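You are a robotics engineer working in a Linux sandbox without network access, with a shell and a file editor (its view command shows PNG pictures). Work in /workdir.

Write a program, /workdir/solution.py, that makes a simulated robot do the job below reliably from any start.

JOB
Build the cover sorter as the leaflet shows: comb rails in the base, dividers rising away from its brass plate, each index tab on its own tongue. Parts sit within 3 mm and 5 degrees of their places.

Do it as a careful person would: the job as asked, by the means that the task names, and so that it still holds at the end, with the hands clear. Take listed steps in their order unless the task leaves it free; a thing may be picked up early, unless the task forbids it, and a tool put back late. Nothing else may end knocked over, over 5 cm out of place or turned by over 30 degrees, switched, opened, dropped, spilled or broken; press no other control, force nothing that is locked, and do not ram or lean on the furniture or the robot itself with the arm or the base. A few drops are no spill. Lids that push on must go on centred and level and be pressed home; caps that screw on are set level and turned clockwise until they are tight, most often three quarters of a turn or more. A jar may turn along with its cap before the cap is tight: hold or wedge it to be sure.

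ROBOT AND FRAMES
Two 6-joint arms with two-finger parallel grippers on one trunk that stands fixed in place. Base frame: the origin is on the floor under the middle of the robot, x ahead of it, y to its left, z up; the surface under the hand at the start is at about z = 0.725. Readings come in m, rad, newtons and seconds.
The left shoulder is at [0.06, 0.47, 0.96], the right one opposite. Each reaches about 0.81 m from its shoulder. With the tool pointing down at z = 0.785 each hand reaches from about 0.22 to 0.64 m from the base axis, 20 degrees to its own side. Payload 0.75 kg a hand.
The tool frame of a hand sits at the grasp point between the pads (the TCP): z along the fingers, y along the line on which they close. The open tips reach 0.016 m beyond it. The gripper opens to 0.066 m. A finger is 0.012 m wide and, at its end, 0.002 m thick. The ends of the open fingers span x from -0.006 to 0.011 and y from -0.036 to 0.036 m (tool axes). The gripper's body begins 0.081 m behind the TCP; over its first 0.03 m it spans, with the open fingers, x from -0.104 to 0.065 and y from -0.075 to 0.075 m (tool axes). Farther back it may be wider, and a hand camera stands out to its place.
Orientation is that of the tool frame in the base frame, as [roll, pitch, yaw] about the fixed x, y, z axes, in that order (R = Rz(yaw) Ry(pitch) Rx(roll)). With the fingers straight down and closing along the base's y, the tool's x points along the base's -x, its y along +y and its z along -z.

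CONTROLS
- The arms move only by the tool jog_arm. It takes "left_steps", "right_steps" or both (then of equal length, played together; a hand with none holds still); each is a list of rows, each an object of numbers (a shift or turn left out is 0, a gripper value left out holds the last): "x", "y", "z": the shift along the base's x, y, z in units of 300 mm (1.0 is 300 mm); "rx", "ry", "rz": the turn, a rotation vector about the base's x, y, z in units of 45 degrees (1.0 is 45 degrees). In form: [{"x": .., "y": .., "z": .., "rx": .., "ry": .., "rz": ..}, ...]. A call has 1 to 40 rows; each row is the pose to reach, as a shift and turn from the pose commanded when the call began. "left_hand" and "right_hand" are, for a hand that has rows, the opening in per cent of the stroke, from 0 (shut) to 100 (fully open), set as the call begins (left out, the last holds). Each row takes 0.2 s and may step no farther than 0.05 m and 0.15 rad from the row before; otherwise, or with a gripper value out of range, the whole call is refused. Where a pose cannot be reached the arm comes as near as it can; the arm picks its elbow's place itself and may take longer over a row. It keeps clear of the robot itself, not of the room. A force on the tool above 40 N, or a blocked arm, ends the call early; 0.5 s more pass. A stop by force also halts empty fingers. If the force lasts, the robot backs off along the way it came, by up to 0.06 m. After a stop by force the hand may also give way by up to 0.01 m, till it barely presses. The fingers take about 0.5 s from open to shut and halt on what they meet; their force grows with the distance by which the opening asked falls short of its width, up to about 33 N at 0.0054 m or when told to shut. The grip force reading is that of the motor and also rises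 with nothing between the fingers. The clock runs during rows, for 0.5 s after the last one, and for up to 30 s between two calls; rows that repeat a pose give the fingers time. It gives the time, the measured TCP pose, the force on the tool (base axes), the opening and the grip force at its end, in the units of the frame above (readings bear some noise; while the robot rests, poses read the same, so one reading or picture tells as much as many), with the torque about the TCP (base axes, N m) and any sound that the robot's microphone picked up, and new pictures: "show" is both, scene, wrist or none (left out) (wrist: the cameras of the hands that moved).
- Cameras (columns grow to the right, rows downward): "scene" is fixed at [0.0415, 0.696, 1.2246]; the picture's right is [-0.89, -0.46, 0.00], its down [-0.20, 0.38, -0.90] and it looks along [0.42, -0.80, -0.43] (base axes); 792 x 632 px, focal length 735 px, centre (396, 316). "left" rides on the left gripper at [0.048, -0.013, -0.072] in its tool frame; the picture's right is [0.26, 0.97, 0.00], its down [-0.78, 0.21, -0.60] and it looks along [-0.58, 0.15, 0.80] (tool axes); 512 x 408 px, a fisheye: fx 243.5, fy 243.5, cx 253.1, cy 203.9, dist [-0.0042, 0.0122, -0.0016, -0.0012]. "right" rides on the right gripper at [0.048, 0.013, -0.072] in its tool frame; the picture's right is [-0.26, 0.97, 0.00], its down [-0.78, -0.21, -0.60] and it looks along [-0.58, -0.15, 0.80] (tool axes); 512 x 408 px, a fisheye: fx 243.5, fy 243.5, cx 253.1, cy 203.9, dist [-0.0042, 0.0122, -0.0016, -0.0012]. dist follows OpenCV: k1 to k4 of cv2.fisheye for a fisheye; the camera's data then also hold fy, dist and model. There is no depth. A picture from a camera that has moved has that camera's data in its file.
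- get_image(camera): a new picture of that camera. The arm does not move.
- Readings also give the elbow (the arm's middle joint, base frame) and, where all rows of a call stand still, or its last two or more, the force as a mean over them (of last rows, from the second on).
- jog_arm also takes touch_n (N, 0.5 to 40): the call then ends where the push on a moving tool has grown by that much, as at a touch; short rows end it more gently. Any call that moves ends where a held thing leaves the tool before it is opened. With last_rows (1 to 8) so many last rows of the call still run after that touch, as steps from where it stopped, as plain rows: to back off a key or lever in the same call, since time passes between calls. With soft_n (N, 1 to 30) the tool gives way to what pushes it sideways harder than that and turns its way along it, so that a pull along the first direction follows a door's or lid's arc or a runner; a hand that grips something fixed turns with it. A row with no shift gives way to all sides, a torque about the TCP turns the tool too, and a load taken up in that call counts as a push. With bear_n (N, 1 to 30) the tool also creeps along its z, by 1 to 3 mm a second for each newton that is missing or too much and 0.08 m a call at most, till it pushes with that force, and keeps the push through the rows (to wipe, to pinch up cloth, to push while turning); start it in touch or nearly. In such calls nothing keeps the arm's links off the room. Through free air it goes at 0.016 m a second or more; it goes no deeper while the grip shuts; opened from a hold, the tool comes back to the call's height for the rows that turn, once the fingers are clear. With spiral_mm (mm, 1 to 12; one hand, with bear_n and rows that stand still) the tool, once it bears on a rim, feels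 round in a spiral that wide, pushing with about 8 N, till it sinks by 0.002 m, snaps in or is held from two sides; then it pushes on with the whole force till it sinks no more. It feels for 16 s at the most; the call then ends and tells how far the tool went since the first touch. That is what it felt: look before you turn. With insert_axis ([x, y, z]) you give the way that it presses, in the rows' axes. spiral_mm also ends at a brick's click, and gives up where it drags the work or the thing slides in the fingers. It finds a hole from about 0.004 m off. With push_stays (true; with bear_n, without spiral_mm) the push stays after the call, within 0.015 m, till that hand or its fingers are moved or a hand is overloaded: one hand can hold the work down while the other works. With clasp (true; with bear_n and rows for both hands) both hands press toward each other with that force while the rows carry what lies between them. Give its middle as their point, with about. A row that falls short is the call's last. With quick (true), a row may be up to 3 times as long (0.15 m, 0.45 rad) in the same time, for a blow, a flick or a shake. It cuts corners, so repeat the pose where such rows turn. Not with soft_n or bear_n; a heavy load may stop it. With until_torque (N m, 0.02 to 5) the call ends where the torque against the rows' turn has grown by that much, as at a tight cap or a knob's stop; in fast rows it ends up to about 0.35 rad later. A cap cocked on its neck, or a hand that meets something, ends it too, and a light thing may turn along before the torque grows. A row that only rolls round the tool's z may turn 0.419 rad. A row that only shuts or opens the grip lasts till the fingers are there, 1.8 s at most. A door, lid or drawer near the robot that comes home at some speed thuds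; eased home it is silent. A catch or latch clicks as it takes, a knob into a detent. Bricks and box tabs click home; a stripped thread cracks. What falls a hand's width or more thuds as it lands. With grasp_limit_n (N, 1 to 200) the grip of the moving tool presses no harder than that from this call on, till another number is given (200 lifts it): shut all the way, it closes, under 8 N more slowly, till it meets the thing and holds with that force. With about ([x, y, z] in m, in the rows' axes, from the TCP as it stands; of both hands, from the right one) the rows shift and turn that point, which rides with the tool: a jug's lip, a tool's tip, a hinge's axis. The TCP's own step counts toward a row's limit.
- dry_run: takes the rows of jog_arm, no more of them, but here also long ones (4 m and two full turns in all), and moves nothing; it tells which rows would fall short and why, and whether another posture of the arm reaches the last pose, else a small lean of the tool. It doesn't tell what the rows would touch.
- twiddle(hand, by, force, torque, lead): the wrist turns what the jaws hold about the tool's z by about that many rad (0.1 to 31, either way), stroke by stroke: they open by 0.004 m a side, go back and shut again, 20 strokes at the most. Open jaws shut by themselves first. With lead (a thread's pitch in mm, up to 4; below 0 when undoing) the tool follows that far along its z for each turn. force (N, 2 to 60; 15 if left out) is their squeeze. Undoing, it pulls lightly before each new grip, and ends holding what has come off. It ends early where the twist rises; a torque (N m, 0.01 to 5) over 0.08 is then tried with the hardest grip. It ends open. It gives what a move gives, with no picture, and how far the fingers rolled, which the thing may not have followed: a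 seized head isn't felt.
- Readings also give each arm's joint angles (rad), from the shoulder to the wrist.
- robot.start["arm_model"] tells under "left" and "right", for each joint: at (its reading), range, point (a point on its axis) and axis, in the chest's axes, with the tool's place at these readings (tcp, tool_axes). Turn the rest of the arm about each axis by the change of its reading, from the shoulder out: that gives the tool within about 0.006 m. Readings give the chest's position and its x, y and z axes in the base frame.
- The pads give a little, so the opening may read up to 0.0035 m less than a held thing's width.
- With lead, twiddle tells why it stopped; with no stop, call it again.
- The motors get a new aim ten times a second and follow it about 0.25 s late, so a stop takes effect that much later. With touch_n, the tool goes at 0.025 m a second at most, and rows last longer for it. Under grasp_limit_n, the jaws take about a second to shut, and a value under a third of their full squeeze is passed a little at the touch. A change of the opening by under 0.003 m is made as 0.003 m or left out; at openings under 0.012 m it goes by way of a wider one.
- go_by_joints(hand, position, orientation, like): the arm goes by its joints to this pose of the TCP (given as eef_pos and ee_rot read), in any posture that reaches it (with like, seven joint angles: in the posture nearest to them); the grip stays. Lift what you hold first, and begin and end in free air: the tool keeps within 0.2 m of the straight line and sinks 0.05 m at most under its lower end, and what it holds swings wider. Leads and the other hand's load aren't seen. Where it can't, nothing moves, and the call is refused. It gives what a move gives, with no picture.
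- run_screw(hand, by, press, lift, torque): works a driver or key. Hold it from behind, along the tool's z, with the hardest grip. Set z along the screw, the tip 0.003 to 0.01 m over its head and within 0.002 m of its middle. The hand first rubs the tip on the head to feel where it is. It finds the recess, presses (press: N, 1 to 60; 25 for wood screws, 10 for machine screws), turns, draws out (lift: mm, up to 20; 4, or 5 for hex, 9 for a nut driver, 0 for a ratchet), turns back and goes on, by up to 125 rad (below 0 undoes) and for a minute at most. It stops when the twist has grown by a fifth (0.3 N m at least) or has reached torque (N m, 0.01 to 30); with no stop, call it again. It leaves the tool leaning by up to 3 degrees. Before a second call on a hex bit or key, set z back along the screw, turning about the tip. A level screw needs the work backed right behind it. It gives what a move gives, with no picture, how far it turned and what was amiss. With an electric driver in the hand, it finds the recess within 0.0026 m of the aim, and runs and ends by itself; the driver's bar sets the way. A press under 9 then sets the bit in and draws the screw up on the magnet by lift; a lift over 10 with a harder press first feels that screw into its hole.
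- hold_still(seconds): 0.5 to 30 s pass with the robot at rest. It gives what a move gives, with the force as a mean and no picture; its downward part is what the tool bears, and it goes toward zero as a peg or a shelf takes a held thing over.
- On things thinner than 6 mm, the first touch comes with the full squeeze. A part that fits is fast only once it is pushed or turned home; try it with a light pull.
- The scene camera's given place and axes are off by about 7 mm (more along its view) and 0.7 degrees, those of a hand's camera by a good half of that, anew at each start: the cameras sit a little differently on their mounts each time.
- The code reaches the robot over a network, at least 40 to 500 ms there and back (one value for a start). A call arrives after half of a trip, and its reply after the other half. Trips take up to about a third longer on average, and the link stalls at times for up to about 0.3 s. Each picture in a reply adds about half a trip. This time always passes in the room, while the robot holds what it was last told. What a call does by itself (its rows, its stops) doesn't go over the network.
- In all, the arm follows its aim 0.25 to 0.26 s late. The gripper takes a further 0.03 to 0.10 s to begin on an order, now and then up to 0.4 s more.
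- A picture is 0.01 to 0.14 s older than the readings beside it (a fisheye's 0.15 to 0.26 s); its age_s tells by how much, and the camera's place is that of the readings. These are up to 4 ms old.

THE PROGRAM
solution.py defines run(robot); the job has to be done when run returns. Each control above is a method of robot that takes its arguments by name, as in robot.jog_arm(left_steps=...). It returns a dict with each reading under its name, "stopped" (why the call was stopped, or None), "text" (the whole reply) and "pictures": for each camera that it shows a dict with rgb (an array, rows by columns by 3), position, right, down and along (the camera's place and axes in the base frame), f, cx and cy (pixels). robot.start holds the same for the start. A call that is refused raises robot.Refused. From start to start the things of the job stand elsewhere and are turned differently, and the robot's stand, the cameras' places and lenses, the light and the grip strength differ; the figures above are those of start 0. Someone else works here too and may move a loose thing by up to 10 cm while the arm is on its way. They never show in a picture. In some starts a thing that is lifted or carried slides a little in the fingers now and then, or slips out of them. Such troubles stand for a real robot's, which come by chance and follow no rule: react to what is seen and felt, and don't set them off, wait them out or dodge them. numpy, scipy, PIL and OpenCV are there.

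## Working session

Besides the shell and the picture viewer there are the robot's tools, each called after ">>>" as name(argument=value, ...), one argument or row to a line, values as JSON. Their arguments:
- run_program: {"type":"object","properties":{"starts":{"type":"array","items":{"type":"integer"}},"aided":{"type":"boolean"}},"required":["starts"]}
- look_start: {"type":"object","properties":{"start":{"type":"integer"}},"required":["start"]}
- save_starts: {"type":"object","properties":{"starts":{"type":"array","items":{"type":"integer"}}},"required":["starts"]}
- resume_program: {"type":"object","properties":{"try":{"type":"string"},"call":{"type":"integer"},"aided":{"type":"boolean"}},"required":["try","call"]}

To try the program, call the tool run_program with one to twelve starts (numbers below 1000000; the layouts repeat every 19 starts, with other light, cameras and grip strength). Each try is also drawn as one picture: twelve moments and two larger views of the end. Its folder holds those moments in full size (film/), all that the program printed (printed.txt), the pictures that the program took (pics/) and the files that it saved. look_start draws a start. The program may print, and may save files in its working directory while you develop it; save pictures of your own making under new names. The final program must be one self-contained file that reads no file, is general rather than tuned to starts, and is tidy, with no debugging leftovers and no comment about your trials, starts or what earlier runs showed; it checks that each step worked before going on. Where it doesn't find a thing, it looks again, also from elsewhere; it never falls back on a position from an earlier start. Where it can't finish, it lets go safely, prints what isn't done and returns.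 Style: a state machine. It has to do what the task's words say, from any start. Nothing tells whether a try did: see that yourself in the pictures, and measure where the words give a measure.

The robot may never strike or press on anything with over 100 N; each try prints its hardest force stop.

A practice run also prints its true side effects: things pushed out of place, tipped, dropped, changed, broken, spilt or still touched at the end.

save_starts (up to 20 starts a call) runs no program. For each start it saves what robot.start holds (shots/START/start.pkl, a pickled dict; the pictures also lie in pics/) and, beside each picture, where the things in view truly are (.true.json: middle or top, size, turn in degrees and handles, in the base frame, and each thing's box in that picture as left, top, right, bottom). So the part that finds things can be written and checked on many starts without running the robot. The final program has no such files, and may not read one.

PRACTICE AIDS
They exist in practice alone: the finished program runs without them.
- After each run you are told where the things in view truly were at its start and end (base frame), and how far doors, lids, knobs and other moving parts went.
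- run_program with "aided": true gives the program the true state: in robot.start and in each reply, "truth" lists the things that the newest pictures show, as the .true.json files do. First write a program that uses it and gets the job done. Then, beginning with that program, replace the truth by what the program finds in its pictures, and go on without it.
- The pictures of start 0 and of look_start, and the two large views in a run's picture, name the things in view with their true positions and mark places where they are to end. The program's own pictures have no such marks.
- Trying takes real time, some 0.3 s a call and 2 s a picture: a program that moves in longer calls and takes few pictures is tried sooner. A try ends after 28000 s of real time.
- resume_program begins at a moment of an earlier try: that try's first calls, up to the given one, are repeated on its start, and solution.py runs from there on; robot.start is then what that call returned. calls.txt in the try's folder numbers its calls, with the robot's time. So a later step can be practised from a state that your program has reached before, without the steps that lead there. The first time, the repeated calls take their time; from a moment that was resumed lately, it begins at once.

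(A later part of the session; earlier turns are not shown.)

View /workdir/dev/m1.png

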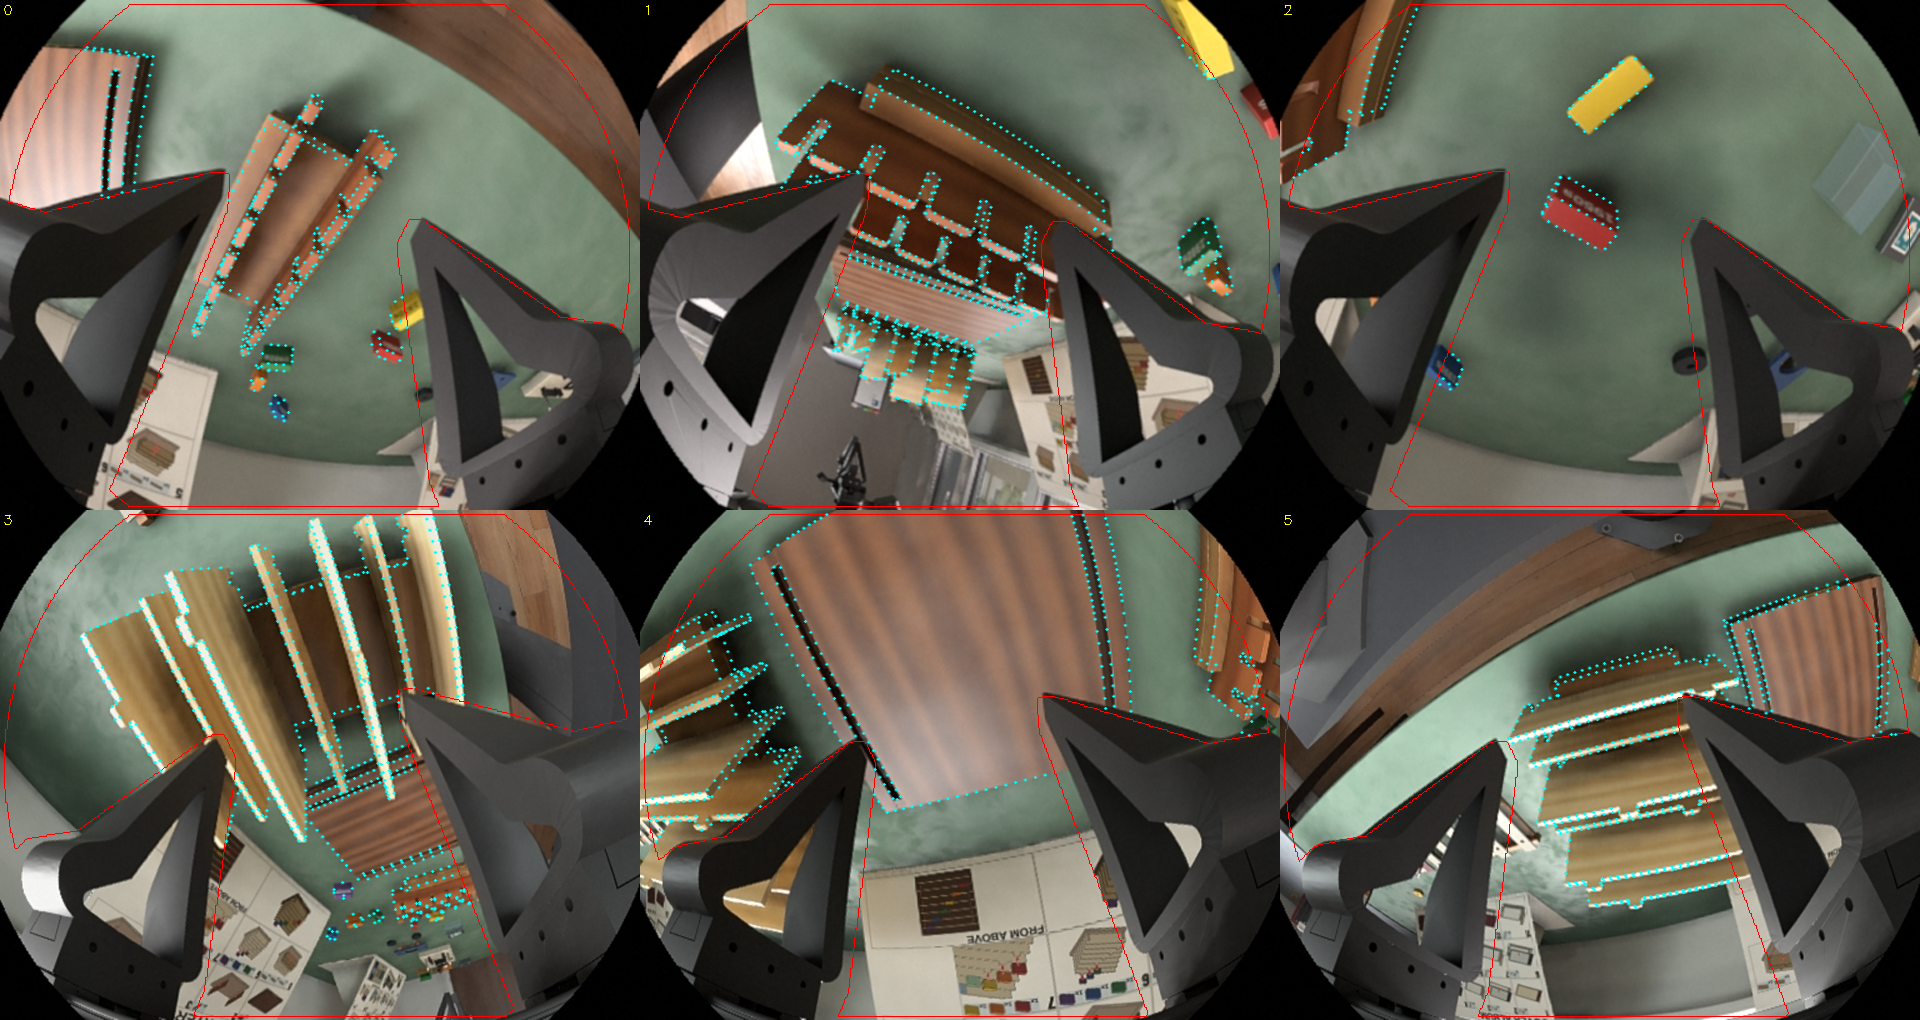

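```bash
cd /workdir; ls -la . src dev runs
```

```text
.:
total 44
drwxr-xr-x  8 agent agent 4096 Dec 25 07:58 .
drwxr-xr-x 22 root  root  4096 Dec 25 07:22 ..
drwxr-xr-x  2 agent agent 4096 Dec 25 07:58 dev
drwxr-xr-x  2 agent agent 4096 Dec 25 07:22 pics
drwxr-xr-x  7 agent agent 4096 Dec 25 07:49 runs
drwxr-xr-x 21 agent agent 4096 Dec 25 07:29 shots
-rw-r--r--  1 agent agent 5674 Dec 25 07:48 solution.py
drwxr-xr-x  2 agent agent 4096 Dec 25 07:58 src
drwxr-xr-x  3 agent agent 4096 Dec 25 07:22 start0

dev:
total 8316
drwxr-xr-x 2 agent agent    4096 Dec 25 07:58 .
drwxr-xr-x 8 agent agent    4096 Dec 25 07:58 ..
-rw-r--r-- 1 agent agent     256 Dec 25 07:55 ML0.npy
-rw-r--r-- 1 agent agent 2170026 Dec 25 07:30 a.png
-rw-r--r-- 1 agent agent     661 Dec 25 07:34 a1.py
-rw-r--r-- 1 agent agent     771 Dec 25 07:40 a2.py
-rw-r--r-- 1 agent agent     762 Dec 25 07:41 a3.py
-rw-r--r-- 1 agent agent     863 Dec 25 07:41 a4.py
-rw-r--r-- 1 agent agent     937 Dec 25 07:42 a5.py
-rw-r--r-- 1 agent agent     998 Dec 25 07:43 a6.py
-rw-r--r-- 1 agent agent    2065 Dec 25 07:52 a7.py
-rw-r--r-- 1 agent agent    2099 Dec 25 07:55 a8.py
-rw-r--r-- 1 agent agent 2216335 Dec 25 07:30 b.png
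-rw-r--r-- 1 agent agent    3047 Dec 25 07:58 dv.py
-rw-r--r-- 1 agent agent    1488 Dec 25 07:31 e1.py
-rw-r--r-- 1 agent agent    1250 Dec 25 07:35 e2.py
-rw-r--r-- 1 agent agent    2997 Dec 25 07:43 e3.py
-rw-r--r-- 1 agent agent    2578 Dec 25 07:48 e3b.py
-rw-r--r-- 1 agent agent    6215 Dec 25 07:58 k003.pkl
-rw-r--r-- 1 agent agent    1375 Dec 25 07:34 kin.py
-rw-r--r-- 1 agent agent 2628782 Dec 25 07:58 m1.png
-rw-r--r-- 1 agent agent 1392229 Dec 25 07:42 m2.png
-rw-r--r-- 1 agent agent     786 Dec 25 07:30 mont.py
-rw-r--r-- 1 agent agent     824 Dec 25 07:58 t1.py
-rw-r--r-- 1 agent agent    1668 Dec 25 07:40 v0.py
-rw-r--r-- 1 agent agent    5471 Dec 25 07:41 v1.py
-rw-r--r-- 1 agent agent    1721 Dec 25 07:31 xlib.py

runs:
total 28
drwxr-xr-x 7 agent agent 4096 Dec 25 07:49 .
drwxr-xr-x 8 agent agent 4096 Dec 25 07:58 ..
drwxr-xr-x 3 agent agent 4096 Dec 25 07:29 002_start1
drwxr-xr-x 4 agent agent 4096 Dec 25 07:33 003_start0
drwxr-xr-x 4 agent agent 4096 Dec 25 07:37 004_start0
drwxr-xr-x 4 agent agent 4096 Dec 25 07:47 005_start0
drwxr-xr-x 4 agent agent 4096 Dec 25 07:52 006_start0

src:
total 44
drwxr-xr-x 2 agent agent  4096 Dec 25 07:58 .
drwxr-xr-x 8 agent agent  4096 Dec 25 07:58 ..
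-rw-r--r-- 1 agent agent  7761 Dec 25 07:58 a_geometry.py
-rw-r--r-- 1 agent agent  5833 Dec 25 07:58 b_pictures.py
-rw-r--r-- 1 agent agent  3506 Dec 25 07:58 c_arms.py
-rw-r--r-- 1 agent agent 14889 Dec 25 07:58 d_world.py
```

```bash
cd /workdir; cat src/a_geometry.py src/b_pictures.py src/c_arms.py
```

```text
import cv2
import numpy as np
from scipy.spatial import cKDTree
from scipy.spatial.transform import Rotation

# --------------------------------------------------------------------------------------
# The kit (metres). A part's frame stands at the middle of its foot, x along it, z up.
# The base's x points to the right and its y away from the brass plate.
# --------------------------------------------------------------------------------------
TABLE_Z = 0.725
BASE_SIZE = (0.210, 0.220, 0.020)
GROOVE_X, GROOVE_WIDTH, GROOVE_LENGTH, GROOVE_DEPTH = 0.088, 0.007, 0.197, 0.008
RAIL_SIZE = (0.196, 0.006, 0.048)
SLOT_PITCH, SLOT_WIDTH, SLOT_DEPTH = 0.028, 0.006, 0.020
DIVIDER_LENGTH, DIVIDER_THICKNESS, NOTCH_WIDTH = 0.204, 0.005, 0.007
DIVIDER_HEIGHTS = tuple(0.056 + 0.011 * k for k in range(7))
TONGUE_X = (None, -0.070, -0.042, -0.014, 0.014, 0.042, 0.070)
TONGUE_WIDTH, TONGUE_HEIGHT = 0.016, 0.010
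TAB_SIZE = (0.032, 0.012, 0.026)
TAB_COLOURS = (None, "red", "orange", "yellow", "green", "blue", "purple")
RACK_FLOOR = 0.010
RAIL_RACK_SIZE, RAIL_RACK_PITCH = (0.140, 0.080, 0.020), 0.044
DIVIDER_RACK_SIZE, DIVIDER_RACK_PITCH = (0.120, 0.264, 0.020), 0.038
RACK_ORDER = (1, 0, 4, 2, 6, 3, 5)

EX, EY, EZ = np.eye(3)


# --------------------------------------------------------------------------------------
# Poses
# --------------------------------------------------------------------------------------
def rotation(vector):
    """The rotation matrix of a rotation vector."""
    return cv2.Rodrigues(np.asarray(vector, float))[0]


def rotation_vector(matrix):
    return Rotation.from_matrix(matrix[:3, :3]).as_rotvec()


def pose(position=(0, 0, 0), turn=None):
    """A 4 x 4 pose from a position and a rotation matrix."""
    matrix = np.eye(4)
    matrix[:3, 3] = position
    if turn is not None:
        matrix[:3, :3] = turn
    return matrix


def upright(x, y, z, yaw=0.0):
    return pose((x, y, z), rotation(EZ * yaw))


def nudge(change):
    """The pose of a small shift and rotation vector."""
    return pose(change[:3], rotation(change[3:]))


def inverse(matrix):
    return pose(-matrix[:3, :3].T @ matrix[:3, 3], matrix[:3, :3].T)


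def transform(matrix, points):
    return np.asarray(points, float) @ matrix[:3, :3].T + matrix[:3, 3]


def yaw_of(matrix):
    return np.arctan2(matrix[1, 0], matrix[0, 0])


def wrap(angle, period=2 * np.pi):
    return (angle + period / 2) % period - period / 2


def frame_twists(matrix):
    """Columns: the world twists of shifts along and turns about a frame's own axes."""
    axes = matrix[:3, :3]
    return np.block([[axes, np.cross(matrix[:3, 3], axes.T).T], [np.zeros((3, 3)), axes]])


# --------------------------------------------------------------------------------------
# Shapes: points on the edges, to match with pictures, and boxes, to know what hides what
# --------------------------------------------------------------------------------------
class Shape:
    def __init__(self):
        self.rows = []
        self.boxes = []

    def add_edge(self, start, end, normal_a, normal_b):
        """Points 1 mm apart; 'stride' is the spacing at which a point is still used."""
        start, end = np.array(start, float), np.array(end, float)
        length = np.linalg.norm(end - start)
        count = max(1, int(length / 0.001) - 1)
        for index in range(count):
            away = abs(index - count // 2)
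            stride = 0.001 * (away & -away) if away else length
            point = start + (end - start) * (index + 1) / (count + 1)
            self.rows.append(np.r_[point, (end - start) / length, normal_a, normal_b, stride])

    def add_solid(self, low, high):
        self.boxes.append((low, high))

    def add_block(self, size):
        low, high = np.multiply(size, (-0.5, -0.5, 0)), np.multiply(size, (0.5, 0.5, 1))
        self.add_solid(low, high)
        self.add_outline([(low[0], 0), (high[0], 0), (high[0], high[2]), (low[0], high[2])], size[1])

    def add_outline(self, corners, thickness):
        """The edges of a plate whose outline runs anticlockwise in x and z."""
        corners = np.array([(x, 0, z) for x, z in corners])
        sides = np.roll(corners, -1, axis=0) - corners
        normals = np.cross(EY, sides / np.linalg.norm(sides, axis=1, keepdims=True))
        half = EY * thickness / 2
        for k, (corner, side, normal) in enumerate(zip(corners, sides, normals)):
            self.add_edge(corner + half, corner + side + half, normal, EY)
            self.add_edge(corner - half, corner + side - half, normal, -EY)
            if normals[k - 1] @ side < 0:
                self.add_edge(corner - half, corner + half, normals[k - 1], normal)

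    def finish(self):
        rows = np.array(self.rows).reshape(-1, 13)
        self.points, self.directions = rows[:, 0:3], rows[:, 3:6]
        self.normals_a, self.normals_b, self.strides = rows[:, 6:9], rows[:, 9:12], rows[:, 12]
        self.boxes = np.array(self.boxes, float).reshape(-1, 2, 3)
        return self

    def hides(self, eye, points):
        """Which of the points lie behind one of the boxes (all in the shape's frame)."""
        rays = points - eye
        rays = np.where(np.abs(rays) < 1e-9, 1e-9, rays)[:, None]
        near = (self.boxes[:, 0] + 2e-4 - eye) / rays
        far = (self.boxes[:, 1] - 2e-4 - eye) / rays
        enter, leave = np.minimum(near, far).max(axis=2), np.maximum(near, far).min(axis=2)
        return ((enter < leave) & (enter < 1) & (leave > 0)).any(axis=1)


def block_shape(size):
    shape = Shape()
    shape.add_block(size)
    return shape.finish()


def base_shape():
    shape = Shape()
    shape.add_block(BASE_SIZE)
    across, along = EX * GROOVE_WIDTH / 2, EY * GROOVE_LENGTH / 2
    for x in (-GROOVE_X, GROOVE_X):
        middle = np.array([x, 0, BASE_SIZE[2]])
        for sign in (-1, 1):
            shape.add_edge(middle + sign * across - along, middle + sign * across + along, EZ, -sign * EX)
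            shape.add_edge(middle + sign * along - across, middle + sign * along + across, EZ, -sign * EY)
    return shape.finish()


def rail_shape():
    shape = Shape()
    end, half, top = RAIL_SIZE[0] / 2, RAIL_SIZE[1] / 2, RAIL_SIZE[2]
    floor = top - SLOT_DEPTH
    corners, tooth_end = [(-end, 0), (end, 0), (end, top)], end
    for k in range(3, -4, -1):
        right, left = k * SLOT_PITCH + SLOT_WIDTH / 2, k * SLOT_PITCH - SLOT_WIDTH / 2
        corners += [(right, top), (right, floor), (left, floor), (left, top)]
        shape.add_solid((right, -half, 0), (tooth_end, half, top))
        tooth_end = left
    shape.add_solid((-end, -half, 0), (tooth_end, half, top))
    shape.add_solid((-end, -half, 0), (end, half, floor))
    shape.add_outline(corners + [(-end, top)], RAIL_SIZE[1])
    return shape.finish()


def divider_shape(rank):
    shape = Shape()
    end, half, top = DIVIDER_LENGTH / 2, DIVIDER_THICKNESS / 2, DIVIDER_HEIGHTS[rank]
    inner, outer = GROOVE_X - NOTCH_WIDTH / 2, GROOVE_X + NOTCH_WIDTH / 2
    corners = [(-end, 0), (-outer, 0), (-outer, SLOT_DEPTH), (-inner, SLOT_DEPTH), (-inner, 0),
               (inner, 0), (inner, SLOT_DEPTH), (outer, SLOT_DEPTH), (outer, 0), (end, 0), (end, top)]
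    for left, right, foot in ((-end, end, SLOT_DEPTH), (-end, -outer, 0), (-inner, inner, 0), (outer, end, 0)):
        shape.add_solid((left, -half, foot), (right, half, top))
    if TONGUE_X[rank] is not None:
        left, right = TONGUE_X[rank] - TONGUE_WIDTH / 2, TONGUE_X[rank] + TONGUE_WIDTH / 2
        tip = top + TONGUE_HEIGHT
        corners += [(right, top), (right, tip), (left, tip), (left, top)]
        shape.add_solid((left, -half, SLOT_DEPTH), (right, half, tip))
    shape.add_outline(corners + [(-end, top)], DIVIDER_THICKNESS)
    return shape.finish()


# --------------------------------------------------------------------------------------
# Pictures
# --------------------------------------------------------------------------------------
class Picture:
    """One picture with its lens and the maps that the matching works on."""

    DIRECTIONS = 8

    def __init__(self, data):
        self.rgb = np.ascontiguousarray(data["rgb"])
        self.focal = np.array([data["f"], data.get("fy", data["f"])])
        self.centre = np.array([data["cx"], data["cy"]])
        self.distortion = np.array(data["dist"]) if "dist" in data else None
        axes = np.array([data["right"], data["down"], data["along"]]).T
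        self.given_pose = pose(data["position"], Rotation.from_matrix(axes).as_matrix())
        self.height, self.width = self.rgb.shape[:2]
        self.smooth = cv2.GaussianBlur(self.rgb.astype(np.float32), (0, 0), 0.6)
        red, green, blue = cv2.split(self.smooth)
        self.features = cv2.merge([(red + green + blue) / 3, 1.6 * (red - green), 0.8 * (green - blue)])
        self.usable = np.zeros((self.height, self.width), np.uint8)
        self.usable[3:-3, 3:-3] = 1
        if self.distortion is not None:
            rows, columns = np.ogrid[:self.height, :self.width]
            self.usable[np.hypot(columns - self.centre[0], rows - self.centre[1]) > 1.03 * self.focal[0]] = 0
        self._distances = None

    def _bend(self, angle):
        return np.polyval(np.r_[self.distortion[::-1], 1], angle * angle)

    def project(self, points):
        """Pixels of points given in the camera's frame."""
        if self.distortion is None:
            scale = 1 / np.maximum(points[..., 2], 1e-4)
        else:
            radius = np.hypot(points[..., 0], points[..., 1]) + 1e-12
            angle = np.minimum(np.arctan2(radius, points[..., 2]), 1.6)
            scale = angle * self._bend(angle) / radius
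        return self.centre + self.focal * points[..., :2] * scale[..., None]

    def rays(self, pixels):
        """Directions, in the camera's frame, in which pixels look."""
        flat = (np.asarray(pixels, float) - self.centre) / self.focal
        radius = np.linalg.norm(flat, axis=-1, keepdims=True) + 1e-12
        angle = np.arctan(radius)
        if self.distortion is not None:
            for _ in range(6):
                angle = radius / self._bend(angle)
        return np.concatenate([flat / radius * np.sin(angle), np.cos(angle)], axis=-1)

    def lookup(self, image, pixels):
        """The nearest pixel's value; the picture's border stands for what lies outside."""
        columns = np.clip(np.rint(pixels[..., 0]).astype(int), 0, self.width - 1)
        rows = np.clip(np.rint(pixels[..., 1]).astype(int), 0, self.height - 1)
        return image[rows, columns]

    @staticmethod
    def sample(image, pixels):
        pixels = pixels.astype(np.float32)
        return cv2.remap(image, pixels[..., 0], pixels[..., 1], cv2.INTER_LINEAR, borderMode=cv2.BORDER_REPLICATE)

    def edge_distances(self):
        """For each direction of an edge's normal, the distance to the nearest such edge."""
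        if self._distances is None:
            gx = cv2.Sobel(self.features, cv2.CV_32F, 1, 0, scale=1 / 8)
            gy = cv2.Sobel(self.features, cv2.CV_32F, 0, 1, scale=1 / 8)
            xx, xy, yy = (cv2.GaussianBlur((a * b).sum(axis=2), (0, 0), 0.7) for a, b in ((gx, gx), (gx, gy), (gy, gy)))
            angle = 0.5 * np.arctan2(2 * xy, xx - yy)
            normal = np.dstack([np.cos(angle), np.sin(angle)])
            slope = np.linalg.norm(gx * normal[..., :1] + gy * normal[..., 1:], axis=2)
            grid = np.dstack(np.meshgrid(np.arange(self.width), np.arange(self.height)))
            crest = (slope >= self.sample(slope, grid + normal)) & (slope >= self.sample(slope, grid - normal))
            crest &= (slope > 0.035 * (self.features[..., 0] + 40)) & (self.usable > 0)
            step = np.pi / self.DIRECTIONS
            self._distances = np.array([
                cv2.distanceTransform((~(crest & (np.abs(wrap(angle - k * step, np.pi)) < step))).astype(np.uint8),
                                      cv2.DIST_L2, 3) for k in range(self.DIRECTIONS)])
        return self._distances

    def edge_distance(self, pixels, normals):
        """How far each pixel is from an edge with such a normal."""
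        turn = np.arctan2(normals[..., 1], normals[..., 0])
        direction = np.rint(turn * self.DIRECTIONS / np.pi).astype(int) % self.DIRECTIONS
        columns = np.clip(np.rint(pixels[..., 0]).astype(int), 0, self.width - 1)
        rows = np.clip(np.rint(pixels[..., 1]).astype(int), 0, self.height - 1)
        return self.edge_distances()[direction, rows, columns]

    def find_edges(self, pixels, normals, reach):
        """Along each normal, the offset of the likeliest edge and how clear it is (0 to 1)."""
        offsets = np.arange(-reach - 1, reach + 1.01, 0.5)
        line = pixels[:, None] + offsets[None, :, None] * normals[:, None]
        aside = normals[:, None, ::-1] * (-1, 1)
        profile = sum(self.sample(self.features, line + k * aside) for k in (-1, 0, 1)) / 3
        slope = np.linalg.norm(profile[:, 2:] - profile[:, :-2], axis=2)
        before, middle, after = slope[:, :-2], slope[:, 1:-1], slope[:, 2:]
        contrast = middle / (profile[:, 2:-2, 0] + 40)
        offsets = offsets[2:-2]
        score = ((middle >= before) & (middle > after)) * np.minimum(contrast, 0.15) * np.exp(-(offsets / reach) ** 2)
        best = (np.arange(len(pixels)), score.argmax(axis=1))
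        curvature = np.minimum(before[best] - 2 * middle[best] + after[best], -1e-6)
        offset = offsets[best[1]] + np.clip(0.25 * (before[best] - after[best]) / curvature, -0.3, 0.3)
        return offset, (score[best] > 0) * np.clip((contrast[best] - 0.02) / 0.05, 0, 1)


# --------------------------------------------------------------------------------------
# Arms
# --------------------------------------------------------------------------------------
JOINTS = [0, 1, 3, 4, 5, 6]

# One finger, with y measured outward from its pad: two convex pieces and its sharp edges.
FINGER_PIECES = (
    np.array([(5.4, 0, 16), (5.4, 2, 16), (-4.5, 0, 16), (-4.5, 2, 16), (15, 6, -37), (13.5, 28, -33),
              (-29, 7.8, -57), (-15, 28, -40)]) / 1000,
    np.array([(15, 6, -37), (13, 31, -32), (23, 6, -45), (25.5, 7, -50), (24, 7, -56), (23, 33, -44),
              (25, 33, -52), (-29, 7.8, -57), (-21, 7.8, -80), (18, 7.8, -80), (18, 36, -80), (-21, 36, -80)]) / 1000,
)


class Arm:
    """One arm's kinematics and its latest readings."""

    def __init__(self, name, start):
        self.name = name
        model = start["arm_model"][name]
        chest = pose(start["chest position"])
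        self.rest = np.array(model["at"])[JOINTS]
        self.limits = np.array(model["range"])[JOINTS]
        self.points = transform(chest, np.array(model["point"])[JOINTS])
        self.axes = np.array(model["axis"])[JOINTS]
        self.axes /= np.linalg.norm(self.axes, axis=1, keepdims=True)
        self.rest_tool = chest @ pose(model["tcp"], Rotation.from_matrix(np.array(model["tool_axes"]).T).as_matrix())
        self.shoulder = self.points[1]
        self.read(start)

    def chain(self, joints):
        """The tool's pose, and each joint's axis and a point on it."""
        frame, axes, points = np.eye(4), np.empty((6, 3)), np.empty((6, 3))
        for k in range(6):
            axes[k], points[k] = frame[:3, :3] @ self.axes[k], transform(frame, self.points[k])
            turn = rotation(self.axes[k] * (joints[k] - self.rest[k]))
            frame = frame @ pose(self.points[k] - turn @ self.points[k], turn)
        return frame @ self.rest_tool, axes, points

    def forward(self, joints):
        return self.chain(joints)[0]

    def mismatch(self, joints, target):
        """How far a pose is from the tool at these joints, and the Jacobian there."""
        tool, axes, points = self.chain(joints)
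        error = np.r_[target[:3, 3] - tool[:3, 3], rotation_vector(target[:3, :3] @ tool[:3, :3].T)]
        return error, np.r_[np.cross(axes, tool[:3, 3] - points).T, axes.T]

    def loads(self, joints):
        """Roughly, the torque that the arm's own weight puts on each joint."""
        tool, axes, points = self.chain(joints)
        masses = ((1, 0.6, points[2]), (2, 0.5, points[3]), (4, 0.9, transform(tool, (-0.01, 0, -0.11))))
        return np.array([sum(-9.81 * mass * np.cross(place - points[k], EZ) @ axes[k]
                             for last, mass, place in masses if k <= last) for k in range(6)])

    def read(self, reply):
        """Take in a reply's readings; the joint angles are sharpened with the tool's pose."""
        joints = np.array(reply[self.name + "_joint angles"])[JOINTS]
        self.read_tool = pose(reply[self.name + "_eef_pos"],
                              Rotation.from_euler("xyz", reply[self.name + "_ee_rot"]).as_matrix())
        error, jacobian = self.mismatch(joints, self.read_tool)
        weighted = jacobian.T * np.repeat((1 / 0.00015, 1 / 0.0007), 3) ** 2
        self.joints = joints + np.linalg.solve(weighted @ jacobian + np.eye(6) / 0.0006 ** 2, weighted @ error)
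        self.opening = reply[self.name + "_grip_width"]
        self.force = np.array(reply[self.name + "_wrist_force"])
```

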